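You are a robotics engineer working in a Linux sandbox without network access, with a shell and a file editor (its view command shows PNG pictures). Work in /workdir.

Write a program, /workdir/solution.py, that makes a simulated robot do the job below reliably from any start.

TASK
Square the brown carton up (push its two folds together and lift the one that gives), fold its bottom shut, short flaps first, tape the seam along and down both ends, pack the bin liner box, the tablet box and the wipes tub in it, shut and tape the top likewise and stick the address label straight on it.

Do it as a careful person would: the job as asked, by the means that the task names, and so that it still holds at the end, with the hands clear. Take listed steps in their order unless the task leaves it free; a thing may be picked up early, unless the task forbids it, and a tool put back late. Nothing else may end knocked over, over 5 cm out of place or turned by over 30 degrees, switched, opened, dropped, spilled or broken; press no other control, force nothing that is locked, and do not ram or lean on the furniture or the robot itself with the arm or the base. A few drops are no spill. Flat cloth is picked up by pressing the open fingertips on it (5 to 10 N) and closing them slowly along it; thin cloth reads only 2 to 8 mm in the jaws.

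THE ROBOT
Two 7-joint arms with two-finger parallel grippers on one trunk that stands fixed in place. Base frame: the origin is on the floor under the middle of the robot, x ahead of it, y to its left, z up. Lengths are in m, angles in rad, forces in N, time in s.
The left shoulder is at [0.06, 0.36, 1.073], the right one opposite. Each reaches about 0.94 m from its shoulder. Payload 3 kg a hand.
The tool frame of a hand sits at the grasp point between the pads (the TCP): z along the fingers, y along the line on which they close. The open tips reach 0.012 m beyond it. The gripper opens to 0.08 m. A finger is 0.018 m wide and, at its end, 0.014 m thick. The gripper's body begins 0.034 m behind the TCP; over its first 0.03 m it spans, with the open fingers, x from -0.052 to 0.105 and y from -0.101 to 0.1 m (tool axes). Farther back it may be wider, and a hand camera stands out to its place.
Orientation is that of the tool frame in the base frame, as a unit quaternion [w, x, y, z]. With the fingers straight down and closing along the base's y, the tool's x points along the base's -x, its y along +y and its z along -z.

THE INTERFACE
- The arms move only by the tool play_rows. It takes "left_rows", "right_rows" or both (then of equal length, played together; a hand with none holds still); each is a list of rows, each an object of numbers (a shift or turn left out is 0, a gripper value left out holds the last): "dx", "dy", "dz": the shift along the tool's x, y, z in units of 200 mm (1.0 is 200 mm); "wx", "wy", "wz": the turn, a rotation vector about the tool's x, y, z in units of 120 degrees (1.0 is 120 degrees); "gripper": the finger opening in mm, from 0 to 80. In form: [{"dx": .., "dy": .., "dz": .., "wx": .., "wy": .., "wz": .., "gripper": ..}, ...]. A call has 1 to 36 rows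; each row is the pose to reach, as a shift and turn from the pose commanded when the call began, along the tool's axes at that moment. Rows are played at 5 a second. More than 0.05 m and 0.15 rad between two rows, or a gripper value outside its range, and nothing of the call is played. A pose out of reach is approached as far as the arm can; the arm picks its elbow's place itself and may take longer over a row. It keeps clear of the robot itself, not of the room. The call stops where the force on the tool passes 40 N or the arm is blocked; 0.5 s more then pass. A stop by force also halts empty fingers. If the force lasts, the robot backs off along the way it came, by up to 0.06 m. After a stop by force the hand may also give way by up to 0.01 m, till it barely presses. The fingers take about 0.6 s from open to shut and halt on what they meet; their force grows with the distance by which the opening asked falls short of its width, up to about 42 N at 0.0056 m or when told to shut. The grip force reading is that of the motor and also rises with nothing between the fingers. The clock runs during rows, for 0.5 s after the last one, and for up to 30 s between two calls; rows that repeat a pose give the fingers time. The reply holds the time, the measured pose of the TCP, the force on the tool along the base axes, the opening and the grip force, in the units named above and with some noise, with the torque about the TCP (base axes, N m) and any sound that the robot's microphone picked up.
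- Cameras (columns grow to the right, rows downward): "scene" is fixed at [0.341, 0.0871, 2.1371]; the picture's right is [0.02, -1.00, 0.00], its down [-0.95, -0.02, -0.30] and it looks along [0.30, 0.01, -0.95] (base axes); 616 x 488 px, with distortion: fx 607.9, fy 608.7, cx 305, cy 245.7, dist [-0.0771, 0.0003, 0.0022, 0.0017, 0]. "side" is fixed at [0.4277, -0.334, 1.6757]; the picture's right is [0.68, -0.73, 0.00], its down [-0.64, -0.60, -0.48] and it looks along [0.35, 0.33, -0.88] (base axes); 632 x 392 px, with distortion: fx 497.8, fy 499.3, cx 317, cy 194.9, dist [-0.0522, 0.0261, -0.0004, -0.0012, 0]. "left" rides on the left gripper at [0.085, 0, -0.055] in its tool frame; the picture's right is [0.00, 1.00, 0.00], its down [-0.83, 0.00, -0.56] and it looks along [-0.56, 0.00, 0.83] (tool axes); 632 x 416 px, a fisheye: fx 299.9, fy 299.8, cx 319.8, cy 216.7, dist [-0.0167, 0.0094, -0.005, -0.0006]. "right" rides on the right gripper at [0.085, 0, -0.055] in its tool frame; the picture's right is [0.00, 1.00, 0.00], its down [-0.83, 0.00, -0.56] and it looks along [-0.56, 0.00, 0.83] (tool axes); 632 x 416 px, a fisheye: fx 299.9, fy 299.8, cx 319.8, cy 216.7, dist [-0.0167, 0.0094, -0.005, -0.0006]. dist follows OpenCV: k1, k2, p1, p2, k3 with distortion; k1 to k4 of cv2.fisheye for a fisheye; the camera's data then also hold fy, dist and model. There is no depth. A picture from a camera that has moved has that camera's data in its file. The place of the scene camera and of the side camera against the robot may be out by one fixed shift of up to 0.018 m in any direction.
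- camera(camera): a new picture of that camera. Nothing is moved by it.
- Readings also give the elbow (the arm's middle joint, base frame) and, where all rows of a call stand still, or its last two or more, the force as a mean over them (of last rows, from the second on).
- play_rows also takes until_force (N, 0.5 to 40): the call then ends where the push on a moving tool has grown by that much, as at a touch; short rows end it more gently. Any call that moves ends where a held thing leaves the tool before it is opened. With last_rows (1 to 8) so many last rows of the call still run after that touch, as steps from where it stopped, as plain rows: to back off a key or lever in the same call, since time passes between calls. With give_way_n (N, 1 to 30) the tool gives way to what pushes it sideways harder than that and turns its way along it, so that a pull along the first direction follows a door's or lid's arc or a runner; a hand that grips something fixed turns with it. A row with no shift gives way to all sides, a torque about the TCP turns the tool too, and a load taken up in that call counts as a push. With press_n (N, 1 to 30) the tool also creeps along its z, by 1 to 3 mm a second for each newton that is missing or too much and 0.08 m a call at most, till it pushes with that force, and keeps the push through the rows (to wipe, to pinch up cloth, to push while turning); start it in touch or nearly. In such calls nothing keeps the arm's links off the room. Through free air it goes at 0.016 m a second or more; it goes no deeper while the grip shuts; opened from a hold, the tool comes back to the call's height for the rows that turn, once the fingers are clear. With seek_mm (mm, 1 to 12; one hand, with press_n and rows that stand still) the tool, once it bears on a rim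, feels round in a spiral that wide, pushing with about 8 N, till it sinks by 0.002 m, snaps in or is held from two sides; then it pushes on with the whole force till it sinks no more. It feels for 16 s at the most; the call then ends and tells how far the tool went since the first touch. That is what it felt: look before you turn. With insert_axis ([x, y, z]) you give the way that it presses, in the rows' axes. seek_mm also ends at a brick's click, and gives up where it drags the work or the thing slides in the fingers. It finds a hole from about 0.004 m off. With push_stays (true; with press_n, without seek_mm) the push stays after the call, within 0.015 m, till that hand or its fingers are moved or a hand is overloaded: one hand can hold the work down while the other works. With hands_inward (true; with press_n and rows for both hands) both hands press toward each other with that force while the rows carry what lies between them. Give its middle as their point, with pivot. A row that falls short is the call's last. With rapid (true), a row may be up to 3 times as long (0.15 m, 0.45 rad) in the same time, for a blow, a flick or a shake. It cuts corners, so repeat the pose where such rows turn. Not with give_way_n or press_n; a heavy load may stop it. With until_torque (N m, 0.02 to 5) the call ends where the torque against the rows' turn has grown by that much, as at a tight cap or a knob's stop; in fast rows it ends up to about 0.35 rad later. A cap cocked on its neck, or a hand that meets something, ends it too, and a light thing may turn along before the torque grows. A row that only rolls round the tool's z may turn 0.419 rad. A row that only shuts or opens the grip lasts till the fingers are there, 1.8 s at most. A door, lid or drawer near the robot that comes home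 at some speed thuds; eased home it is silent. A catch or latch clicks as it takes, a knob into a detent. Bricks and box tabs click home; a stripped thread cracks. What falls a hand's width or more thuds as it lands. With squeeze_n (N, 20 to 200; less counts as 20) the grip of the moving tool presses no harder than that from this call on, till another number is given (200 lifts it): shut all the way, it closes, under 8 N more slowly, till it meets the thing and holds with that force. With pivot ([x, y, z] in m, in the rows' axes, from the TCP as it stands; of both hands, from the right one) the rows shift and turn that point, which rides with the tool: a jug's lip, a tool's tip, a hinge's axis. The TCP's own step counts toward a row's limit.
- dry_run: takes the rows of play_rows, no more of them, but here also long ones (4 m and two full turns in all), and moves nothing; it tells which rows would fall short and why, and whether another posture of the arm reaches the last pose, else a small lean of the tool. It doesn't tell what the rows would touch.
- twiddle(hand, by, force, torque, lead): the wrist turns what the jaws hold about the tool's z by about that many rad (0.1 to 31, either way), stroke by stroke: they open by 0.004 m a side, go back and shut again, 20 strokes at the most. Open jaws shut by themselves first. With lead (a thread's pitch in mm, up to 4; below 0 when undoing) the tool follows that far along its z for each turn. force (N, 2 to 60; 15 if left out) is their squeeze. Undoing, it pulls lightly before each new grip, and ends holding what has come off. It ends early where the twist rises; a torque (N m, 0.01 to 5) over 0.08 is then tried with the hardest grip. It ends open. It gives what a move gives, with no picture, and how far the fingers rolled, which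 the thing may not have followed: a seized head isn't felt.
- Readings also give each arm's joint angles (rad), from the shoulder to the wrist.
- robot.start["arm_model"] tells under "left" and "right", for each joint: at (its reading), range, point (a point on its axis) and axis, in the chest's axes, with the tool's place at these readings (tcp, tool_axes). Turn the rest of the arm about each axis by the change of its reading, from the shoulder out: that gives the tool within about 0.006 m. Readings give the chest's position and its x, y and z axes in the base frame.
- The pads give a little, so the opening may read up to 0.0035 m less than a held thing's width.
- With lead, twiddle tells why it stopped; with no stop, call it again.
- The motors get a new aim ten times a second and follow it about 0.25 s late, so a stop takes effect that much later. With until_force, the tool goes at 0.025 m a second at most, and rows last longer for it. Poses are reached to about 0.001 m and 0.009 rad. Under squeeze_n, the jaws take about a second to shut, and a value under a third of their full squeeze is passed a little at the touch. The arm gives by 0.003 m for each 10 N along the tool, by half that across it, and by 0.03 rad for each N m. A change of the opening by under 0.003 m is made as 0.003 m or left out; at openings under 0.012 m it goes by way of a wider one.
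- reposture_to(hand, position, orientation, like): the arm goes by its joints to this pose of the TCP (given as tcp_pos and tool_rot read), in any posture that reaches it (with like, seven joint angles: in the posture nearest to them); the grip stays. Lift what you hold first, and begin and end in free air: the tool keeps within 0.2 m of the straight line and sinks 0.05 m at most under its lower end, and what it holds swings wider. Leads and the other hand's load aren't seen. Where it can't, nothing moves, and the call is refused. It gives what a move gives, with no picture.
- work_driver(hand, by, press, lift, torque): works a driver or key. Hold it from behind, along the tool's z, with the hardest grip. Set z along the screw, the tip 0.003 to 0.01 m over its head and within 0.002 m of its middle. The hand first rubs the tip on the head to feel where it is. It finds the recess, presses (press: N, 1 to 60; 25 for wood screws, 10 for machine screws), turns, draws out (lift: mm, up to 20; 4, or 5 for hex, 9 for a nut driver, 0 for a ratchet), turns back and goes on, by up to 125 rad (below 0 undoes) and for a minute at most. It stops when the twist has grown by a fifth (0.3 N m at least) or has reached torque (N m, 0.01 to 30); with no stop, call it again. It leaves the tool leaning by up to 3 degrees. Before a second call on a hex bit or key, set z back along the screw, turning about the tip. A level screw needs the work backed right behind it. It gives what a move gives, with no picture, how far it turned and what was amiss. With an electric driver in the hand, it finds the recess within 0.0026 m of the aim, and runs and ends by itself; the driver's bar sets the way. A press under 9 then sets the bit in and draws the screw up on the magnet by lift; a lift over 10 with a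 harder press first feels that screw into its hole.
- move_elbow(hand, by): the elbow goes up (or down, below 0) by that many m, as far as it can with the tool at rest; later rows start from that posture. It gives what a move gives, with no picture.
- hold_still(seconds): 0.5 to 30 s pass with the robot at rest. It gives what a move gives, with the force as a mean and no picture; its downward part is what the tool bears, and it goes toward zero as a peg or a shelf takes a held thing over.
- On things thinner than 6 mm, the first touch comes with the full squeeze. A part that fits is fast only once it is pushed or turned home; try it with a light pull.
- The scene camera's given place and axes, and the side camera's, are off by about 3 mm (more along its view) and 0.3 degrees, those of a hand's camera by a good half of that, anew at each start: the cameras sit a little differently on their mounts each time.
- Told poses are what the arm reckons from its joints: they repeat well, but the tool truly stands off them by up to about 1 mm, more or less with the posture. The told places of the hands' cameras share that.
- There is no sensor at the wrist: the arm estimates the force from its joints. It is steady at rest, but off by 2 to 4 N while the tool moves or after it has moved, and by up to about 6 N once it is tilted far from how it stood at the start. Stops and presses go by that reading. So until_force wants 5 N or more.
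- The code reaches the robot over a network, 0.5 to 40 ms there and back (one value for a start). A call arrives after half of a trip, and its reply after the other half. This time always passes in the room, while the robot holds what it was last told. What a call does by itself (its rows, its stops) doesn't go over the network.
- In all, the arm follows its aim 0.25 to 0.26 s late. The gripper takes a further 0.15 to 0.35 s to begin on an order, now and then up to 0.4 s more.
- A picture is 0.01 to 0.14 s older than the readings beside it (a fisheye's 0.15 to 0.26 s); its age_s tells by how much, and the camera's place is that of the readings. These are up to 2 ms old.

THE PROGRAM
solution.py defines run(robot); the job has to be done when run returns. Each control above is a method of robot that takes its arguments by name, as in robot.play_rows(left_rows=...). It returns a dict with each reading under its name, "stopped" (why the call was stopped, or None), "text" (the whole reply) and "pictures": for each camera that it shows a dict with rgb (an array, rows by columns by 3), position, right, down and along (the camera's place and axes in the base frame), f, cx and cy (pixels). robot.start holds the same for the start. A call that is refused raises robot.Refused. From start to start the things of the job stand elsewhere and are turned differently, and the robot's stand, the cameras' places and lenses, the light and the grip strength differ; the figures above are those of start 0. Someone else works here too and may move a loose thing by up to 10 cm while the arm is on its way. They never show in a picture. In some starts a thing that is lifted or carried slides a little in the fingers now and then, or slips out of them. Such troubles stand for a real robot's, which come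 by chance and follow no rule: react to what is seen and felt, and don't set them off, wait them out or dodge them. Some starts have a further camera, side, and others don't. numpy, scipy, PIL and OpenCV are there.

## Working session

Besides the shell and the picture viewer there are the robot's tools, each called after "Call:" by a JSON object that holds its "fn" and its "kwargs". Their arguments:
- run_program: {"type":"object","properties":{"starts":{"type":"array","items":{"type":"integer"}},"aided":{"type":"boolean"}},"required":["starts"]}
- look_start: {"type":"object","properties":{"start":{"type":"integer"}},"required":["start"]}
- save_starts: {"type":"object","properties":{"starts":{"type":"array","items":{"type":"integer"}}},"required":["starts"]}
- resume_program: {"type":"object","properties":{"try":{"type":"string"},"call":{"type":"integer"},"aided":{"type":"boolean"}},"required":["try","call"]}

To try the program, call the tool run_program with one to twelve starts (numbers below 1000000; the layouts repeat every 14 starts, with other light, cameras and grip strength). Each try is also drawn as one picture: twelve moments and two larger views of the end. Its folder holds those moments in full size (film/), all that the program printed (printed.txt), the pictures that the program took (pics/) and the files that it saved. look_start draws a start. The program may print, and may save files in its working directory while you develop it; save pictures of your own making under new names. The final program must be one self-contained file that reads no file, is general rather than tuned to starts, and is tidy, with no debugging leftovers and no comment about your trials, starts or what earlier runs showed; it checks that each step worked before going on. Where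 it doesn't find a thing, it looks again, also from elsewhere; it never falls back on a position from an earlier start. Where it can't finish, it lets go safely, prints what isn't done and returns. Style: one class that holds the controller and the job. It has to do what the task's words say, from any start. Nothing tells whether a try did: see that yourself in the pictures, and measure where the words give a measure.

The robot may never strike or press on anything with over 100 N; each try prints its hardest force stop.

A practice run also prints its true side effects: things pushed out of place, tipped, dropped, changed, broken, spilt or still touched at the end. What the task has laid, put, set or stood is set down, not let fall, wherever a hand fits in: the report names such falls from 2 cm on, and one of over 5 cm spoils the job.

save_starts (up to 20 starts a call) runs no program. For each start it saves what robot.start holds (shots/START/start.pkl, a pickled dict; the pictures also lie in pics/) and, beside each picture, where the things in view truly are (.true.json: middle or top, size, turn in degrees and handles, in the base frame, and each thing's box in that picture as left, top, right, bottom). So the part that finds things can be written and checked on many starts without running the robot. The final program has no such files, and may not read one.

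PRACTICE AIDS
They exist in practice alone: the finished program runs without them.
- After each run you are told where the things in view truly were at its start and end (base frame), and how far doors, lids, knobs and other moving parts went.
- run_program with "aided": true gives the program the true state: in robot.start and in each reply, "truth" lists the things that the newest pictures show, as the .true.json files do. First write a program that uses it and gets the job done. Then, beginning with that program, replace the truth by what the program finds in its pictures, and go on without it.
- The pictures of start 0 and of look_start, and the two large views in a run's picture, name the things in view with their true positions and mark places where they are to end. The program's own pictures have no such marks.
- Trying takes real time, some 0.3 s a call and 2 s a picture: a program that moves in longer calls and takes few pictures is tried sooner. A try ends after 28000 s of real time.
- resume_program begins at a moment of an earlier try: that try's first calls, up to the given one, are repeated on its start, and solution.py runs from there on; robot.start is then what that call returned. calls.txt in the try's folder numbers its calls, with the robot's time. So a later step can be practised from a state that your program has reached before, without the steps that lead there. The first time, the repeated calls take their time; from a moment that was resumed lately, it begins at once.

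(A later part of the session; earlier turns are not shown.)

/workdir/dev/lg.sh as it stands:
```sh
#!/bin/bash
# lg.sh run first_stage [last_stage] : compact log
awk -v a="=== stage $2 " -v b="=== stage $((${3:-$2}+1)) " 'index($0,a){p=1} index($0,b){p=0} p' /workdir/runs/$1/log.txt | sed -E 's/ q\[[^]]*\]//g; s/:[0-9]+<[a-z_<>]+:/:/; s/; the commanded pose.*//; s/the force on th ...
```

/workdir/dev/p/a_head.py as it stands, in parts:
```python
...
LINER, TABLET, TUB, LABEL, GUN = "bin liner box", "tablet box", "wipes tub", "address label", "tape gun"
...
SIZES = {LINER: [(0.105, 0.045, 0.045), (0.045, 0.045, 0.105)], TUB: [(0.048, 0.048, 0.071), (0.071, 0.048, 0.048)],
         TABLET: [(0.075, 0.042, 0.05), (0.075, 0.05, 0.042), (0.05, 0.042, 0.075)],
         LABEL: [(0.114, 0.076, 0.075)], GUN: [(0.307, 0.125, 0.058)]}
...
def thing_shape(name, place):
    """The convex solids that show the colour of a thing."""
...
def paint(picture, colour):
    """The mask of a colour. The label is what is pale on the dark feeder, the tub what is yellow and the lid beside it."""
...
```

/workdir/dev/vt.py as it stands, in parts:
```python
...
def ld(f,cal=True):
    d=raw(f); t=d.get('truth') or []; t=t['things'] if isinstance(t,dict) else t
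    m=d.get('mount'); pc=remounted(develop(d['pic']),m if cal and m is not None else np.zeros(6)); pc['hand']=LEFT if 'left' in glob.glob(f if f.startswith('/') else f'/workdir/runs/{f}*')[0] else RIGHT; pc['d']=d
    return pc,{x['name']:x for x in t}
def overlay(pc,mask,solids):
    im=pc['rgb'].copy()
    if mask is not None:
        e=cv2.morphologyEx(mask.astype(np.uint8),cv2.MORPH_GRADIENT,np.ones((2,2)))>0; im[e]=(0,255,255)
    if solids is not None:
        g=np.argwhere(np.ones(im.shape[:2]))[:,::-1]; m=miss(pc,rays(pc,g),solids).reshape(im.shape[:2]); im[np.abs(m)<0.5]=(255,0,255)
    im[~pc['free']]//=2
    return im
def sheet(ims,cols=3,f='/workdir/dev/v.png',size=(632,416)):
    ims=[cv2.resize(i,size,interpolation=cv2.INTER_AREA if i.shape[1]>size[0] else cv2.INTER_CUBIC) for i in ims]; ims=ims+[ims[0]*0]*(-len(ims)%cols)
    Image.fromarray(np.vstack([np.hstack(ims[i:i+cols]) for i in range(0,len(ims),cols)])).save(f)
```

```bash
cd /workdir/dev; ./lg.sh 066_start3 16 | cut -c1-230 | head -70
```

```text
=== stage 16 sticking the label on after call 375
376 t932 travel:602  |l [663 112 1012] F[0.6 -1.3 1.0] w79.4 g0 T[0.11 0.10 -0.21] |r [662 -227 1012] F[-0.7 1.3 1.1] w80.0 g0 T[-0.17 0.15 0.01]
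   FIT ('[662.0 -56.9]', '[1.7 1.1 90.0 90.0 90.0 90.0]') sc 0.94
   TRUE front [0.659, 0.019, 0.802] yaw 1.0 tilt 90 inside [0.66, -0.058, 0.758] bB=90.0 fB=90.0 lB=89.7 bT=90.1 fT=90.2 lT=89.9 rT=89.9 bW=91.4 lW=88.6 rW=88.6
   LABEL sc 0.00 {'name': 'address label', 'centre': [0.928, 0.32, 0.825], 'size': [0.076, 0.114, 0.0], 'yaw': -101.0, 'tilt': 0, 'foot_top_z': [0.824, 0.826]}
379 t937 travel:1308  |r [701 -98 909] F[1.9 1.5 0.8] w0.0 g21 T[-0.22 0.16 0.02]
380 t941 travel:1287  |l [806 345 961] F[1.8 -0.8 1.5] w79.4 g0 T[0.15 0.21 -0.11]
   SPOT address label True [  0.9239   0.3223 -11.1147   0.114    0.076    0.075 ] sc 0.99 err [-4.1 2.3] -0.1 z0.825 tilt 0
382 t946 travel:1295  |l [832 340 832] F[2.1 0.3 2.1] w30.1 g0 T[0.04 0.25 -0.28]
383 t948 take_label:1309  |l [872 332 844] F[2.5 -0.1 1.5] w30.1 g0 T[0.08 0.19 -0.32]
384 t950 jaws:1297  |l [872 332 844] F[2.5 -0.1 1.5] w0.0 g20 T[0.08 0.18 -0.31]
385 t954 take_label:1309  |l [872 332 945] F[2.0 -0.9 1.2] w0.0 g21 T[0.06 0.29 -0.39]
386 t957 travel:1310  |l [626 -21 951] F[1.2 -0.4 1.9] w0.0 g20 T[0.10 0.13 -0.18]
387 t961 stick_label:1385  |l [612 -21 894] F[0.8 -0.3 2.7] w0.0 g21 T[0.17 0.00 -0.09]
388 t963 stick_label:1385  |r [699 -39 870] F[-1.9 -1.3 9.3] w0.0 g21 T[-0.05 0.24 0.23]
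389 t964 jaws:1314  |l [612 -22 895] F[0.9 -1.0 1.2] w14.0 g0 T[0.23 -0.05 -0.12]
390 t967 stick_label:1385  |l [567 -23 914] F[1.6 -0.9 1.8] w14.0 g0 T[0.22 0.16 -0.18]
391 t968 stick_label:1385  |r [701 -99 910] F[1.9 1.8 0.7] w0.0 g21 T[-0.19 0.23 0.23]
392 t972 travel:602  |l [662 113 1013] F[1.1 -0.9 1.8] w80.0 g0 T[0.25 -0.03 -0.12] |r [661 -227 1013] F[1.2 2.4 -0.1] w80.0 g0 T[-0.21 0.31 -0.01]
   FIT ('[662.4 -57.1]', '[1.6 1.0 90.0 90.0 90.0 90.0]') sc 0.95
   TRUE front [0.659, 0.019, 0.802] yaw 1.0 tilt 90 inside [0.66, -0.058, 0.758] bB=90.0 fB=90.0 lB=89.7 bT=90.1 fT=90.2 lT=89.9 rT=89.9 bW=91.4 lW=88.6 rW=88.6
   LABEL sc 0.00 {'name': 'address label', 'centre': [0.928, 0.32, 0.825], 'size': [0.076, 0.114, 0.0], 'yaw': -101.0, 'tilt': 0, 'foot_top_z': [0.824, 0.826]}
!!! TROUBLE the label isn't on the carton
395 t973 jaws:554  |l [662 113 1013] F[1.0 -0.8 1.8] w80.0 g0 T[0.24 -0.04 -0.13]
396 t974 jaws:554  |r [661 -227 1012] F[1.3 2.4 -0.2] w80.0 g0 T[-0.21 0.32 -0.01]
397 t975 attempt:1380  |l [662 126 1061] F[0.2 -1.2 0.9] w80.0 g0 T[0.25 -0.08 -0.12] |r [662 -241 1060] F[1.6 3.0 -0.4] w80.0 g0 T[-0.13 0.24 -0.03]
398 t980 travel:1385  |l [580 330 1100] F[-0.3 -0.6 0.2] w80.0 g0 T[0.25 -0.10 0.09] |r [581 -330 1100] F[0.4 0.8 -2.1] w80.0 g0 T[0.05 0.11 0.05]
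=== stage 16 sticking the label on after call 398
399 t984 travel:602  |l [661 113 1012] F[0.5 -1.1 1.1] w80.0 g0 T[0.21 0.00 -0.12] |r [662 -228 1012] F[1.0 1.8 -0.8] w80.0 g0 T[-0.04 0.25 -0.01]
   FIT ('[662.3 -56.9]', '[1.6 1.0 90.0 90.0 90.0 90.0]') sc 0.93
   TRUE front [0.659, 0.019, 0.802] yaw 1.0 tilt 90 inside [0.66, -0.058, 0.758] bB=90.0 fB=90.0 lB=89.7 bT=90.1 fT=90.2 lT=89.9 rT=89.9 bW=91.4 lW=88.6 rW=88.6
   LABEL sc 0.00 {'name': 'address label', 'centre': [0.928, 0.32, 0.825], 'size': [0.076, 0.114, 0.0], 'yaw': -101.0, 'tilt': 0, 'foot_top_z': [0.824, 0.826]}
402 t988 travel:1308  |r [701 -98 909] F[1.8 2.7 -0.5] w0.0 g21 T[-0.18 0.30 0.13]
403 t992 travel:1287  |l [808 346 960] F[1.2 -1.1 1.1] w80.0 g0 T[0.33 0.07 -0.17]
   SPOT address label True [  0.924    0.3225 -11.0002   0.114    0.076    0.075 ] sc 0.97 err [-4.0 2.5] -0.0 z0.825 tilt 0
405 t998 travel:1295  |l [833 339 832] F[3.5 0.7 2.7] w29.8 g0 T[0.05 0.40 -0.23]
406 t1000 take_label:1309  |l [872 333 845] F[2.8 -0.4 1.6] w29.8 g0 T[0.17 0.20 -0.19]
407 t1002 jaws:1297  |l [872 333 845] F[2.6 -0.4 1.6] w0.0 g21 T[0.16 0.20 -0.19]
408 t1006 take_label:1309  |l [872 333 944] F[1.9 -0.3 0.9] w0.0 g21 T[0.02 0.05 -0.35]
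409 t1009 travel:1310  |l [626 -20 951] F[1.9 0.0 2.3] w0.0 g21 T[-0.01 0.18 -0.23]
410 t1013 stick_label:1385  |l [612 -22 898] F[1.5 0.0 1.0] w0.0 g21 T[0.08 0.00 -0.18]
     >> left hand out of reach, approached as far as the arm can: row 18 (row 18: joint 6 at its end (1 is at the shoulder); short by 0.004 m and 0.07 rad)
411 t1016 stick_label:1385  |r [701 -53 884] F[2.0 1.2 0.3] w0.0 g21 T[-0.15 0.21 0.23]
     >> right hand out of reach, approached as far as the arm can: row 3 (row 3: the arm would meet the other arm; short by 0.018 m and 0.0 rad)
412 t1017 jaws:1314  |l [612 -22 898] F[1.1 0.7 1.9] w14.0 g0 T[0.04 -0.02 -0.24]
413 t1020 stick_label:1385  |l [568 -24 918] F[1.7 -0.2 0.6] w14.0 g0 T[0.02 0.05 -0.15]
414 t1022 stick_label:1385  |r [701 -99 910] F[3.3 2.0 0.8] w0.0 g21 T[-0.04 0.34 0.14]
415 t1023 travel:602  |l [567 -20 964] F[2.4 0.8 0.7] w79.9 g0 T[-0.02 0.07 -0.24] |r [702 -99 989] F[2.4 2.1 0.9] w79.6 g0 T[-0.39 0.12 0.19]
     >> left hand out of reach, approached as far as the arm can: row 2 (row 2: joint 5, 6 at its end (1 is at the shoulder); short by 0.025 m and 0.017 rad)
   LABEL sc 0.97 {'name': 'address label', 'centre': [0.928, 0.32, 0.825], 'size': [0.076, 0.114, 0.0], 'yaw': -101.0, 'tilt': 0, 'foot_top_z': [0.824, 0.826]}
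!!! TROUBLE a pose is out of reach
416 t1024 jaws:554  |l [567 -20 964] F[2.4 0.6 0.6] w79.9 g0 T[0.00 0.08 -0.23]
417 t1025 jaws:554  |r [702 -99 989] F[2.6 2.3 0.9] w79.6 g0 T[-0.40 0.12 0.21]
418 t1026 attempt:1380  |l [551 -20 981] F[2.2 -0.5 1.8] w79.9 g0 T[0.12 0.23 -0.14] |r [715 -106 1019] F[2.0 2.0 0.3] w79.6 g0 T[-0.19 0.33 -0.02]
     >> left hand out of reach, approached as far as the arm can: row 4 (row 4: joint 5, 6 at its end (1 is at the shoulder); short by 0.009 m and 0.017 rad)
419 t1027 travel:1385  |l [550 -18 990] F[1.3 0.4 1.1] w79.9 g0 T[0.02 0.09 -0.19] |r [715 -107 1033] F[1.0 1.6 0.4] w79.6 g0 T[-0.05 0.14 0.02]
     >> left hand out of reach, approached as far as the arm can: row 1 (row 1: joint 5, 6 at its end (1 is at the shoulder); short by 0.031 m and 0.017 rad)
=== stage 16 sticking the label on after call 419
420 t1028 travel:602  |l [556 -11 991] F[1.6 0.3 1.5] w79.9 g0 T[-0.05 0.28 -0.13] |r [711 -118 1032] F[2.9 1.1 -0.3] w79.6 g0 T[-0.04 0.38 0.00]
     >> left hand out of reach, approached as far as the arm can: row 2 (row 2: joint 5, 6, 7 at its end (1 is at the shoulder); short by 0.006 m and 0.035 rad)
   LABEL sc 0.97 {'name': 'address label', 'centre': [0.928, 0.32, 0.825], 'size': [0.076, 0.114, 0.0], 'yaw': -101.0, 'tilt': 0, 'foot_top_z': [0.824, 0.826]}
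421 t1031 travel:1308  |r [701 -98 908] F[1.1 1.8 -0.9] w0.0 g21 T[-0.06 0.19 0.07]
422 t1032 travel:1287  |l [612 72 989] F[0.2 -0.5 0.6] w79.9 g0 T[0.12 -0.05 -0.12]
     >> left hand out of reach, approached as far as the arm can: row 5 (row 5: joint 5, 6 at its end (1 is at the shoulder); short by 0.033 m and 0.122 rad)
!!! TROUBLE a pose is out of reach
423 t1033 jaws:554  |l [613 72 989] F[0.7 0.3 1.4] w79.9 g0 T[0.03 0.00 -0.18]
424 t1034 jaws:554  |r [701 -98 909] F[2.1 2.8 -0.1] w16.0 g0 T[-0.20 0.30 0.15]
425 t1035 attempt:1380  |l [598 74 1008] F[1.4 0.3 1.8] w79.9 g0 T[0.10 0.24 -0.31] |r [715 -106 938] F[1.3 1.7 -1.2] w16.0 g0 T[-0.30 0.31 0.11]
     >> left hand out of reach, approached as far as the arm can: row 4 (row 4: joint 5, 6 at its end (1 is at the shoulder); short by 0.009 m and 0.017 rad)
426 t1036 travel:1385  |l [598 75 1016] F[0.9 -0.4 0.8] w79.9 g0 T[0.08 0.05 -0.18] |r [715 -106 980] F[1.6 0.9 0.2] w16.0 g0 T[0.03 0.13 -0.04]
```

```bash
cd /workdir/dev; ./lg.sh 066_start11 12 | cut -c1-200 | grep -B3 -A6 "left the tool" | head -50; ./lg.sh 066_start2 8 | cut -c1-220 | head -40
```

```text
203 t507 pick:794  |l [738 259 908] F[-0.7 -1.6 -2.2] w44.2 g20 T[0.07 0.13 -0.12]
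204 t511 pack:818  |l [710 207 996] F[0.1 -1.1 -0.2] w5.2 g0 T[0.01 0.41 -0.07]
     >> heard: thud
     >> stopped in row 17 (left hand): the held thing left the tool
!!! TROUBLE the arm was stopped: stopped in row 17 (left hand): the held thing left the tool
205 t512 jaws:554  |l [710 207 995] F[0.9 -0.6 0.4] w21.1 g0 T[0.02 0.49 -0.18]
206 t513 jaws:554  |r [601 -420 1049] F[-0.1 0.2 0.2] w79.6 g0 T[-0.02 -0.23 0.01]
207 t514 attempt:1380  |l [699 221 1042] F[-2.0 -1.0 -0.8] w21.1 g0 T[0.13 0.00 -0.35] |r [601 -420 1099] F[0.9 -0.4 -1.2] w79.6 g0 T[0.04 0.06 -0.09]
208 t519 travel:1385  |l [580 330 1100] F[-0.1 -1.6 -0.1] w21.1 g0 T[0.12 0.31 -0.14] |r [580 -330 1100] F[-0.1 -1.0 -1.2] w79.6 g0 T[0.05 -0.05 -0.02]
=== stage 12 packing the goods after call 208
209 t524 travel:602  |l [658 75 1012] F[-0.5 -0.2 -0.9] w79.8 g0 T[-0.04 0.21 -0.28] |r [658 -264 1013] F[0.3 -0.2 0.0] w79.6 g0 T[0.01 -0.16 0.08]
--
257 t625 pick:794  |l [590 199 934] F[-1.0 -0.9 -2.1] w47.6 g20 T[0.21 0.12 -0.31]
258 t630 pack:818  |l [658 -48 1018] F[0.4 0.7 -0.7] w1.8 g0 T[0.03 0.17 -0.20]
     >> heard: thud
     >> stopped in row 19 (left hand): the held thing left the tool
!!! TROUBLE the arm was stopped: stopped in row 19 (left hand): the held thing left the tool
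259 t631 jaws:554  |l [659 -48 1018] F[-0.7 0.6 -0.2] w17.9 g0 T[0.04 0.23 -0.17]
260 t632 jaws:554  |r [600 -420 1049] F[0.4 -1.1 -0.6] w79.6 g0 T[0.07 0.07 0.11]
261 t633 attempt:1380  |l [658 -48 1068] F[-0.9 -1.1 -1.8] w17.9 g0 T[0.16 0.02 -0.23] |r [600 -420 1099] F[-0.1 -0.7 -1.5] w79.6 g0 T[-0.02 -0.21 0.02]
262 t637 travel:1385  |l [580 330 1100] F[0.6 -2.1 -0.5] w17.9 g0 T[0.43 0.19 -0.27] |r [580 -330 1100] F[-1.4 -1.7 -1.3] w79.6 g0 T[-0.03 -0.30 0.01]
=== stage 12 packing the goods after call 262
263 t642 travel:602  |l [659 76 1013] F[-0.1 0.2 -1.2] w80.1 g0 T[0.03 0.05 -0.21] |r [658 -264 1012] F[-0.3 -0.5 -1.0] w79.6 g0 T[-0.04 -0.23 0.06]
=== stage 8 taping the bottom after call 121
122 t317 travel:602  |l [662 104 1086] F[0.0 -0.1 0.2] w79.9 g0 T[0.17 -0.05 0.04] |r [662 -236 1086] F[-1.2 1.2 0.6] w79.9 g0 T[-0.12 -0.06 -0.05]
   FIT ('[661.7 -65.3]', '[2.1 -1.0 52.6 51.9 90.0 90.0]') sc 0.79
   TRUE front [0.665, -0.143, 0.876] yaw 2.0 tilt 90 inside [0.662, -0.066, 0.921] bB=52.1 fB=50.9 lB=87.5 rB=87.5 bT=1.6 bW=90.6 lW=89.4 rW=89.4
125 t324 travel:1211  |l [571 -69 1004] F[-0.9 -0.1 0.6] w75.9 g0 T[-0.02 -0.13 -0.04] |r [662 -295 1067] F[-0.9 0.5 0.5] w79.9 g0 T[-0.02 0.06 0.03]
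126 t325 hold_flaps_shut:1222  |l [570 -69 982] F[-1.5 0.8 1.5] w69.1 g0 T[-0.01 -0.19 0.13]
127 t326 hold_flaps_shut:1222  |l [569 -69 976] F[-1.3 0.4 1.8] w58.1 g0 T[0.01 -0.16 0.05]
128 t327 hold_flaps_shut:1222  |l [570 -69 969] F[-0.5 -0.1 3.3] w47.0 g0 T[0.08 -0.12 0.20]
129 t328 hold_flaps_shut:1222  |l [569 -69 959] F[-1.2 -0.5 6.6] w37.8 g0 T[0.11 -0.08 0.10]
130 t329 hold_flaps_shut:1222  |l [570 -69 941] F[-1.0 0.0 11.6] w33.2 g0 T[0.21 -0.07 0.24]
   FIT ('[665.1 -61.9]', '[2.2 -1.7 90.0 90.0 90.0 90.0]') sc 0.90
   TRUE front [0.665, -0.142, 0.876] yaw 2.0 tilt 90 inside [0.663, -0.065, 0.921] bB=90.3 fB=90.2 lB=90.0 rB=90.0 bT=1.5 bW=90.3 lW=89.7 rW=89.7
133 t334 travel:1177  |r [761 -487 921] F[-0.9 1.4 0.2] w79.9 g0 T[-0.13 0.13 0.09]
   SPOT tape gun True [  0.7034  -0.4767 -11.8676   0.307    0.125    0.058 ] sc 1.00 err [-0.6 1.3] 0.1 z0.779 tilt 0
135 t336 take_gun:1223  |l [570 -69 941] F[-1.6 0.0 11.5] w33.2 g0 T[0.24 -0.13 0.11] |r [761 -488 840] F[-0.7 0.7 0.8] w35.9 g0 T[-0.06 0.02 -0.05]
136 t339 take_gun:1223  |l [570 -69 941] F[-1.2 -0.3 10.8] w33.2 g0 T[0.18 -0.14 0.09] |r [759 -488 780] F[-1.3 0.8 1.6] w35.9 g0 T[-0.14 -0.09 0.12]
137 t340 jaws:1183  |r [759 -488 780] F[-1.7 1.2 1.8] w21.9 g37 T[0.01 0.00 0.04]
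138 t346 take_gun:1223  |l [570 -69 941] F[-1.2 -0.5 11.5] w33.5 g0 T[0.17 -0.07 0.08] |r [740 -380 970] F[-3.8 -0.3 -1.5] w21.9 g36 T[-0.43 0.48 -0.51]
   HOLD [58.0 -0.5 0.4] sc 0.99
140 t353 lay_strip:1276  |l [570 -69 941] F[-1.0 0.2 11.3] w33.5 g0 T[0.00 -0.14 0.04] |r [807 -56 1117] F[0.6 2.0 2.8] w21.9 g37 T[-0.22 -0.27 -0.54]
     >> heard: rip, rip, rip
141 t355 run_roller:1232  |l [569 -69 940] F[-2.7 0.5 11.1] w33.5 g0 T[0.02 -0.14 0.13] |r [768 -57 1120] F[4.3 1.2 6.7] w25.4 g37 T[-0.02 -1.01 -0.68]
!!! TROUBLE the tape gun is caught at the far edge
142 t362 put_gun_back:1385  |r [740 -489 804] F[-0.9 1.1 -3.2] w21.9 g37 T[-0.05 0.34 0.01]
     >> heard: snap
143 t364 put_gun_back:1385  |r [739 -489 781] F[-1.1 0.2 -1.2] w21.9 g37 T[0.11 -0.10 -0.04]
     >> stopped in row 8 (right hand): touch
144 t365 jaws:554  |r [739 -489 780] F[-1.0 -0.3 0.2] w35.9 g0 T[0.07 0.00 0.09]
145 t366 put_gun_back:1385  |r [740 -488 880] F[-0.6 0.8 0.5] w35.9 g0 T[0.01 0.01 -0.09]
146 t368 jaws:554  |l [570 -70 941] F[-1.5 -0.2 2.7] w49.7 g0 T[-0.07 -0.13 -0.04]
147 t369 jaws:554  |r [740 -488 880] F[-0.5 1.3 1.0] w51.8 g0 T[-0.08 0.03 -0.12]
148 t370 attempt:1380  |l [570 -70 990] F[-1.7 1.0 1.2] w49.7 g0 T[-0.11 -0.35 -0.15] |r [744 -488 929] F[0.0 0.2 -0.6] w51.8 g0 T[-0.02 0.10 -0.07]
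149 t374 travel:1385  |l [579 330 1100] F[-2.2 0.3 1.2] w49.7 g0 T[0.11 -0.27 -0.02] |r [586 -330 1102] F[-0.8 -0.6 0.4] w51.8 g0 T[0.18 -0.05 0.01]
=== stage 8 taping the bottom after call 149
150 t378 travel:602  |l [666 109 1085] F[-0.8 1.0 0.2] w79.9 g0 T[0.04 -0.17 0.08] |r [666 -232 1086] F[-1.3 1.2 0.3] w79.9 g0 T[-0.16 0.03 -0.10]
   FIT ('[661.6 -63.7]', '[2.7 -1.3 89.1 80.7 90.0 90.0]') sc 0.89
   TRUE front [0.665, -0.141, 0.876] yaw 2.0 tilt 90 inside [0.662, -0.065, 0.921] bB=90.0 fB=90.0 lB=89.7 rB=89.7 bT=1.5 bW=90.3 lW=89.7 rW=89.7
153 t384 travel:1211  |l [568 -67 1004] F[-1.3 0.3 1.1] w75.9 g0 T[0.15 -0.03 0.02] |r [661 -294 1067] F[-0.3 0.9 1.2] w79.9 g0 T[-0.10 0.20 -0.03]
154 t385 hold_flaps_shut:1222  |l [570 -68 982] F[-1.7 1.2 1.0] w68.9 g0 T[-0.12 -0.18 0.05]
155 t386 hold_flaps_shut:1222  |l [570 -69 976] F[-2.2 0.5 0.7] w57.8 g0 T[-0.05 -0.30 0.05]
```

```bash
cd /workdir/dev; grep -n "pic left take_label\|pic left" ../runs/066_start3/log.txt | tail -6; sed -n '/^380 /,/^392 /p' ../runs/066_start3/log.txt | grep -o "^[0-9]* \|q\[[^]]*\]" | tr '\n' ' '; echo; sed -n '/^403 /,/^416 /p' ../runs/066_start3/log.txt | grep -o "^[0-9]* \|q\[[^]]*\]" | tr '\n' ' '; echo; grep -h "SPOT address" ../runs/06[456]_*/log.txt | cut -c1-130; grep CAL ../runs/066_start3/log.txt
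python3 - <<'EOF'
from vt import *
pc,T=ld('066_start3/c381'); t=T['address label']
m=paint(pc,'label')
p=np.r_[t['centre'][:2],t['yaw']+90,SIZES[LABEL][0]]
a=overlay(pc,m,thing_shape(LABEL,p))
sheet([a,pc['rgb']],2,size=(948,624))
EOF
```

```text
503:368 pic left find_carton:602<find_standing:620
518:377 pic left find_carton:602<find_standing:620
525:381 pic left take_label:1287<stick_label:1309
538:393 pic left find_carton:602<find_standing:620
550:400 pic left find_carton:602<find_standing:620
557:404 pic left take_label:1287<stick_label:1309
380  q[0.0 0.6 -0.0 1.6 0.1 0.7 -0.2] 381    382  q[-0.2 1.0 0.2 1.7 -0.4 -0.4 -1.5] 383  q[-0.2 1.0 0.2 1.5 -0.4 -0.2 -1.5] 384  q[-0.2 1.0 0.2 1.5 -0.4 -0.2 -1.5] 385  q[-0.3 0.8 0.3 1.6 -0.4 -0.1 -1.5] 386  q[1.8 1.1 -1.1 2.1 0.8 -0.1 -1.1] 387  q[1.6 0.8 -0.9 2.0 0.7 0.2 -1.2] 388  q[0.3 1.0 0.2 1.0 0.2 1.4 -2.3] 389  q[1.6 0.8 -0.9 2.0 0.7 0.2 -1.2] 390  q[1.8 0.8 -1.0 2.2 0.7 0.2 -1.2] 391  q[0.2 0.9 0.1 1.2 0.3 1.5 -2.4] 392  q[1.2 0.5 -1.0 1.8 0.8 1.1 -1.7] q[0.2 0.2 -0.1 1.9 0.3 1.0 -1.6] 
403  q[0.8 0.9 -1.0 1.5 1.0 1.0 -0.7] 404    405  q[0.5 1.0 -0.6 1.5 2.2 0.4 -3.4] 406  q[0.5 1.1 -0.6 1.3 2.0 0.3 -3.2] 407  q[0.5 1.1 -0.6 1.3 2.0 0.3 -3.2] 408  q[0.6 0.9 -0.6 1.5 1.7 0.3 -3.0] 409  q[1.6 1.0 -0.9 1.6 2.4 -0.3 -2.9] 410  q[1.0 0.8 -0.3 1.4 2.6 -0.6 -3.4]   411  q[-0.3 1.6 1.7 1.0 -1.2 1.8 -1.9]   412  q[1.0 0.8 -0.3 1.4 2.6 -0.6 -3.4] 413  q[1.1 0.7 -0.3 1.6 2.5 -0.6 -3.2] 414  q[-0.4 1.4 1.5 1.1 -0.9 1.7 -1.9] 415  q[1.3 0.7 -0.6 1.5 2.9 -0.6 -3.6] q[-0.3 1.3 1.5 1.0 -0.9 1.8 -1.9]     416  q[1.3 0.7 -0.6 1.5 2.9 -0.6 -3.6] 
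   SPOT address label True [0.8735 0.3112 0.8452] sc 0.77 err [-1.5 1.2] 0.8 z0.825 tilt 0
   SPOT address label True [ 0.8745  0.3112 -0.0667] sc 0.90 err [-0.5 1.2] -0.1 z0.825 tilt 0
   SPOT address label True [ 0.8493  0.2543 -0.5027] sc 0.65 err [-1.7 1.3] 0.5 z0.825 tilt 0
   SPOT address label True [ 0.8485  0.2545 -1.2986] sc 0.94 err [-2.5 1.5] -0.3 z0.825 tilt 0
   SPOT address label True [ 0.8507  0.2544 -1.2743] sc 0.90 err [-0.3 1.4] -0.3 z0.825 tilt 0
   SPOT address label True [0.8728 0.3104 0.6163] sc 0.81 err [-2.2 0.4] 0.6 z0.825 tilt 0
   SPOT address label True [0.8744 0.3106 0.2592] sc 0.92 err [-0.6 0.6] 0.3 z0.825 tilt 0
   SPOT address label True [ 0.8829  0.3107 -0.4374] sc 0.98 err [-1.1 0.7] -0.4 z0.825 tilt 0
   SPOT address label False [ 0.8829  0.3107 -0.4374] sc 0.04 err [212.9 369.7] -3.4 z0.855 tilt 0
   SPOT address label False [ 0.8829  0.3107 -0.4374] sc 0.02 err [212.9 369.7] -3.4 z0.855 tilt 0
   SPOT address label False [ 0.8829  0.3107 -0.4374] sc 0.10 err [212.9 369.7] -3.4 z0.855 tilt 0
   SPOT address label False [ 0.8829  0.3107 -0.4374] sc 0.00 err [212.9 369.7] -3.4 z0.855 tilt 0
   SPOT address label False [ 0.8829  0.3107 -0.4374] sc 0.00 err [212.9 369.7] -3.4 z0.855 tilt 0
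   SPOT address label False [ 0.8829  0.3107 -0.4374] sc 0.07 err [212.9 369.7] -3.4 z0.855 tilt 0
   SPOT address label False [ 0.8829  0.3107 -0.4374] sc 0.03 err [212.9 369.7] -3.4 z0.855 tilt 0
   SPOT address label False [ 0.8829  0.3107 -0.4374] sc 0.00 err [212.9 369.7] -3.4 z0.855 tilt 0
   SPOT address label False [ 0.8829  0.3107 -0.4374] sc 0.00 err [212.9 369.7] -3.4 z0.855 tilt 0
   SPOT address label False [ 0.8829  0.3107 -0.4374] sc 0.00 err [212.9 369.7] -3.4 z0.855 tilt 0
   SPOT address label False [ 0.8829  0.3107 -0.4374] sc 0.16 err [212.9 369.7] -3.4 z0.855 tilt 0
   SPOT address label False [ 0.8829  0.3107 -0.4374] sc 0.00 err [212.9 369.7] -3.4 z0.855 tilt 0
   SPOT address label False [ 0.8829  0.3107 -0.4374] sc 0.08 err [212.9 369.7] -3.4 z0.855 tilt 0
   SPOT address label False [ 0.8829  0.3107 -0.4374] sc 0.00 err [212.9 369.7] -3.4 z0.855 tilt 0
   SPOT address label False [ 0.8829  0.3107 -0.4374] sc 0.00 err [212.9 369.7] -3.4 z0.855 tilt 0
   SPOT address label False [ 0.8829  0.3107 -0.4374] sc 0.07 err [212.9 369.7] -3.4 z0.855 tilt 0
   SPOT address label False [ 0.8829  0.3107 -0.4374] sc 0.03 err [212.9 369.7] -3.4 z0.855 tilt 0
   SPOT address label False [ 0.8829  0.3107 -0.4374] sc 0.03 err [212.9 369.7] -3.4 z0.855 tilt 0
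   SPOT address label False [ 0.8829  0.3107 -0.4374] sc 0.00 err [212.9 369.7] -3.4 z0.855 tilt 0
   SPOT address label False [ 0.8829  0.3107 -0.4374] sc 0.00 err [212.9 369.7] -3.4 z0.855 tilt 0
   SPOT address label False None sc 0.00
   SPOT address label False None sc 0.55
   SPOT address label False None sc 0.46
   SPOT address label False None sc 0.36
   SPOT address label False None sc 0.00
   SPOT address label False None sc 0.56
   SPOT address label False None sc 0.45
   SPOT address label False None sc 0.42
   SPOT address label False None sc 0.00
   SPOT address label False None sc 0.56
   SPOT address label False None sc 0.47
   SPOT address label False None sc 0.37
   SPOT address label False None sc 0.00
   SPOT address label False None sc 0.55
   SPOT address label False None sc 0.49
   SPOT address label False None sc 0.40
   SPOT address label False None sc 0.01
   SPOT address label False None sc 0.58
   SPOT address label False None sc 0.45
   SPOT address label False None sc 0.35
   SPOT address label False None sc 0.00
   SPOT address label False None sc 0.56
   SPOT address label False None sc 0.47
   SPOT address label False None sc 0.37
   SPOT address label True [ 0.9165  0.2392 -7.8549] sc 0.99 err [-0.5 -1.8] -0.9 z0.825 tilt 0
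   SPOT address label True [ 0.916   0.2397 -7.3815] sc 0.96 err [-1.0 -1.3] -0.4 z0.825 tilt 0
   SPOT address label False [ 0.916   0.2397 -7.3815] sc 0.19 err [136.0 21.7] 87.6 z0.892 tilt 90
   SPOT address label False [ 0.916   0.2397 -7.3815] sc 0.00 err [331.0 -40.3] 83.6 z1.034 tilt 91
   SPOT address label False [ 0.916   0.2397 -7.3815] sc 0.06 err [148.0 -22.3] 82.6 z0.962 tilt 89
   SPOT address label False [ 0.916   0.2397 -7.3815] sc 0.20 err [226.0 -142.3] 78.6 z0.983 tilt 89
   SPOT address label False [ 0.916   0.2397 -7.3815] sc 0.00 err [266.0 96.7] 82.6 z1.002 tilt 88
   SPOT address label False [ 0.916   0.2397 -7.3815] sc 0.00 err [386.0 -20.3] 76.6 z0.932 tilt 91
   SPOT address label False [ 0.916   0.2397 -7.3815] sc 0.16 err [127.0 23.7] 83.6 z0.892 tilt 91
   SPOT address label False [ 0.916   0.2397 -7.3815] sc 0.00 err [328.0 -41.3] 80.6 z1.033 tilt 91
   SPOT address label False [ 0.916   0.2397 -7.3815] sc 0.11 err [146.0 -23.3] 82.6 z0.962 tilt 89
   SPOT address label False [ 0.916   0.2397 -7.3815] sc 0.24 err [225.0 -142.3] 77.6 z0.982 tilt 88
   SPOT address label False [ 0.916   0.2397 -7.3815] sc 0.00 err [264.0 96.7] 82.6 z1.002 tilt 89
   SPOT address label False [ 0.916   0.2397 -7.3815] sc 0.03 err [387.0 -20.3] 75.6 z0.932 tilt 91
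   SPOT address label False [ 0.916   0.2397 -7.3815] sc 0.23 err [126.0 22.7] 82.6 z0.892 tilt 91
   SPOT address label False [ 0.916   0.2397 -7.3815] sc 0.00 err [328.0 -42.3] 82.6 z1.033 tilt 90
   SPOT address label False [ 0.916   0.2397 -7.3815] sc 0.22 err [134.0 -27.3] 25.6 z0.963 tilt 95
   SPOT address label False [ 0.916   0.2397 -7.3815] sc 0.22 err [222.0 -140.3] 74.6 z0.983 tilt 92
   SPOT address label False [ 0.916   0.2397 -7.3815] sc 0.00 err [265.0 95.7] 82.6 z1.004 tilt 88
   SPOT address label False [ 0.916   0.2397 -7.3815] sc 0.00 err [386.0 -19.3] 73.6 z0.932 tilt 92
   SPOT address label False [ 0.916   0.2397 -7.3815] sc 0.14 err [126.0 22.7] 84.6 z0.892 tilt 91
   SPOT address label False [ 0.916   0.2397 -7.3815] sc 0.00 err [326.0 -40.3] 77.6 z1.031 tilt 91
   SPOT address label False [ 0.916   0.2397 -7.3815] sc 0.09 err [141.0 -20.3] 82.6 z0.963 tilt 90
   SPOT address label False [ 0.916   0.2397 -7.3815] sc 0.21 err [223.0 -143.3] 75.6 z0.982 tilt 88
   SPOT address label False [ 0.916   0.2397 -7.3815] sc 0.00 err [264.0 97.7] 82.6 z1.004 tilt 89
   SPOT address label False [ 0.916   0.2397 -7.3815] sc 0.00 err [382.0 -20.3] 73.6 z0.931 tilt 91
   SPOT address label False [ 0.916   0.2397 -7.3815] sc 0.14 err [128.0 22.7] 85.6 z0.892 tilt 90
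   SPOT address label False [ 0.916   0.2397 -7.3815] sc 0.00 err [328.0 -39.3] 83.6 z1.032 tilt 91
   SPOT address label False [ 0.916   0.2397 -7.3815] sc 0.06 err [139.0 -22.3] 81.6 z0.962 tilt 91
   SPOT address label False [ 0.916   0.2397 -7.3815] sc 0.25 err [222.0 -142.3] 76.6 z0.983 tilt 88
   SPOT address label False [ 0.916   0.2397 -7.3815] sc 0.00 err [264.0 97.7] 82.6 z1.003 tilt 89
   SPOT address label False [ 0.916   0.2397 -7.3815] sc 0.00 err [385.0 -20.3] 75.6 z0.933 tilt 92
   SPOT address label False [ 0.916   0.2397 -7.3815] sc 0.15 err [128.0 21.7] 83.6 z0.892 tilt 89
   SPOT address label False [ 0.916   0.2397 -7.3815] sc 0.00 err [326.0 -40.3] 82.6 z1.034 tilt 91
   SPOT address label False [ 0.916   0.2397 -7.3815] sc 0.08 err [138.0 -22.3] 82.6 z0.963 tilt 90
   SPOT address label False [ 0.916   0.2397 -7.3815] sc 0.20 err [222.0 -141.3] 76.6 z0.983 tilt 89
   SPOT address label False [ 0.916   0.2397 -7.3815] sc 0.00 err [263.0 97.7] 82.6 z1.003 tilt 89
   SPOT address label False [ 0.916   0.2397 -7.3815] sc 0.00 err [384.0 -20.3] 71.6 z0.933 tilt 91
   SPOT address label True [ 0.9519  0.1952 20.787 ] sc 0.99 err [-1.1 2.2] -1.2 z0.825 tilt 0
   SPOT address label True [ 0.9518  0.1943 21.5423] sc 0.97 err [-1.2 1.3] -0.5 z0.825 tilt 0
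   SPOT address label True [ 0.8558  0.3314 30.2733] sc 1.00 err [-1.2 0.4] 0.3 z0.825 tilt 0
   SPOT address label True [ 0.8564  0.3321 30.6139] sc 0.98 err [-0.6 1.1] 0.6 z0.825 tilt 0
   SPOT address label False [ 0.8564  0.3321 30.6139] sc 0.02 err [82.4 97.1] -26.4 z0.899 tilt 104
   SPOT address label False [ 0.8564  0.3321 30.6139] sc 0.00 err [234.4 51.1] 30.6 z1.038 tilt 77
   SPOT address label False [ 0.8564  0.3321 30.6139] sc 0.06 err [75.4 72.1] 17.6 z0.968 tilt 101
   SPOT address label False [ 0.8564  0.3321 30.6139] sc 0.00 err [138.4 -49.9] 30.6 z0.987 tilt 83
   SPOT address label False [ 0.8564  0.3321 30.6139] sc 0.00 err [188.4 176.1] 30.6 z1.009 tilt 93
   SPOT address label False [ 0.8564  0.3321 30.6139] sc 0.00 err [295.4 75.1] -46.4 z0.937 tilt 91
   SPOT address label False [ 0.8564  0.3321 30.6139] sc 0.01 err [75.4 94.1] -35.4 z0.899 tilt 97
   SPOT address label False [ 0.8564  0.3321 30.6139] sc 0.00 err [237.4 38.1] 27.6 z1.039 tilt 81
   SPOT address label False [ 0.8564  0.3321 30.6139] sc 0.14 err [75.4 71.1] 24.6 z0.967 tilt 100
   SPOT address label False [ 0.8564  0.3321 30.6139] sc 0.54 err [138.4 -46.9] 22.6 z0.987 tilt 82
   SPOT address label False [ 0.8564  0.3321 30.6139] sc 0.08 err [186.4 191.1] 29.6 z1.008 tilt 93
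   SPOT address label False [ 0.8564  0.3321 30.6139] sc 0.26 err [298.4 69.1] 22.6 z0.937 tilt 82
   SPOT address label False [ 0.8564  0.3321 30.6139] sc 0.07 err [75.4 96.1] -39.4 z0.898 tilt 98
   SPOT address label False [ 0.8564  0.3321 30.6139] sc 0.00 err [233.4 45.1] 30.6 z1.038 tilt 76
   SPOT address label False [ 0.8564  0.3321 30.6139] sc 0.10 err [74.4 74.1] 16.6 z0.968 tilt 101
   SPOT address label False [ 0.8564  0.3321 30.6139] sc 0.55 err [137.4 -45.9] 20.6 z0.988 tilt 82
   SPOT address label False [ 0.8564  0.3321 30.6139] sc 0.00 err [176.4 188.1] 0.6 z1.008 tilt 78
   SPOT address label False [ 0.8564  0.3321 30.6139] sc 0.29 err [299.4 68.1] 25.6 z0.937 tilt 84
   SPOT address label False [ 0.8564  0.3321 30.6139] sc 0.00 err [72.4 97.1] -50.4 z0.898 tilt 98
   SPOT address label False [ 0.8564  0.3321 30.6139] sc 0.00 err [234.4 49.1] 28.6 z1.038 tilt 78
   SPOT address label False [ 0.8564  0.3321 30.6139] sc 0.01 err [76.4 73.1] 25.6 z0.967 tilt 101
   SPOT address label False [ 0.8564  0.3321 30.6139] sc 0.00 err [138.4 -47.9] 28.6 z0.988 tilt 82
   SPOT address label False [ 0.8564  0.3321 30.6139] sc 0.01 err [182.4 192.1] 17.6 z1.008 tilt 88
   SPOT address label False [ 0.8564  0.3321 30.6139] sc 0.03 err [304.4 70.1] 0.6 z0.937 tilt 88
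   SPOT address label False [ 0.8564  0.3321 30.6139] sc 0.02 err [70.4 96.1] -66.4 z0.899 tilt 98
   SPOT address label False [ 0.8564  0.3321 30.6139] sc 0.00 err [234.4 52.1] 27.6 z1.038 tilt 77
   SPOT address label False [ 0.8564  0.3321 30.6139] sc 0.03 err [76.4 76.1] 28.6 z0.967 tilt 102
   SPOT address label False [ 0.8564  0.3321 30.6139] sc 0.00 err [143.4 -50.9] 1.6 z0.987 tilt 86
   SPOT address label False [ 0.8564  0.3321 30.6139] sc 0.02 err [183.4 187.1] 11.6 z1.007 tilt 88
   SPOT address label False [ 0.8564  0.3321 30.6139] sc 0.03 err [301.4 65.1] 0.6 z0.937 tilt 82
   SPOT address label False [ 0.8564  0.3321 30.6139] sc 0.02 err [70.4 98.1] -54.4 z0.9 tilt 100
   SPOT address label False [ 0.8564  0.3321 30.6139] sc 0.00 err [232.4 45.1] 26.6 z1.039 tilt 75
   SPOT address label False [ 0.8564  0.3321 30.6139] sc 0.02 err [75.4 71.1] 24.6 z0.968 tilt 101
   SPOT address label False [ 0.8564  0.3321 30.6139] sc 0.00 err [138.4 -49.9] 27.6 z0.988 tilt 82
   SPOT address label False [ 0.8564  0.3321 30.6139] sc 0.04 err [187.4 191.1] 22.6 z1.007 tilt 92
   SPOT address label False [ 0.8564  0.3321 30.6139] sc 0.02 err [304.4 70.1] -1.4 z0.937 tilt 88
   SPOT address label True [  0.9344   0.2209 -20.5462] sc 1.00 err [-0.6 -0.1] 0.5 z0.825 tilt 0
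   SPOT address label True [  0.9341   0.2209 -20.7676] sc 0.98 err [-0.9 -0.1] 0.2 z0.825 tilt 0
   SPOT address label True [ 0.8741  0.3071 -0.2002  0.114   0.076   0.075 ] sc 0.98 err [-0.9 -2.9] -0.2 z0.825 tilt 0
   SPOT address label True [ 0.8745  0.308  -0.4307  0.114   0.076   0.075 ] sc 0.99 err [-0.5 -2.0] -0.4 z0.825 tilt 0
   SPOT address label True [0.8741 0.31   0.0709 0.114  0.076  0.075 ] sc 0.99 err [-0.9 -0.0] 0.1 z0.825 tilt 0
   SPOT address label True [ 0.874   0.3103 -0.2703  0.114   0.076   0.075 ] sc 0.99 err [-1.0 0.3] -0.3 z0.825 tilt 0
   SPOT address label True [ 0.9164  0.2395 -7.7016  0.114   0.076   0.075 ] sc 1.00 err [-0.6 -1.5] -0.7 z0.825 tilt 0
   SPOT address label True [ 0.9161  0.2404 -7.567   0.114   0.076   0.075 ] sc 0.96 err [-0.9 -0.6] -0.6 z0.825 tilt 0
   SPOT address label True [0.8514 0.3197 3.0169 0.114  0.076  0.075 ] sc 0.99 err [-1.6 -0.3] 0.0 z0.825 tilt 0
   SPOT address label True [0.851  0.3209 3.3042 0.114  0.076  0.075 ] sc 0.98 err [-2.0 0.9] 0.3 z0.825 tilt 0
   SPOT address label True [  0.9239   0.3213 -11.018    0.114    0.076    0.075 ] sc 1.00 err [-4.1 1.3] -0.0 z0.825 tilt 0
   SPOT address label True [  0.9239   0.3223 -11.1147   0.114    0.076    0.075 ] sc 0.99 err [-4.1 2.3] -0.1 z0.825 tilt 0
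   SPOT address label True [  0.924    0.3225 -11.0002   0.114    0.076    0.075 ] sc 0.97 err [-4.0 2.5] -0.0 z0.825 tilt 0
   SPOT address label True [ 0.8554  0.3311 30.2342  0.114   0.076   0.075 ] sc 1.00 err [-1.6 0.1] 0.2 z0.825 tilt 0
   SPOT address label True [ 0.8556  0.3312 30.4102  0.114   0.076   0.075 ] sc 0.99 err [-1.4 0.2] 0.4 z0.825 tilt 0
   CAL True [   0.6734    0.071  -106.2748    0.4552] ['[0.19 0.06 0.29 4.19 -2.05 -0.30]', '[-0.22 -0.13 -0.07 0.47 4.20 2.40]']
```

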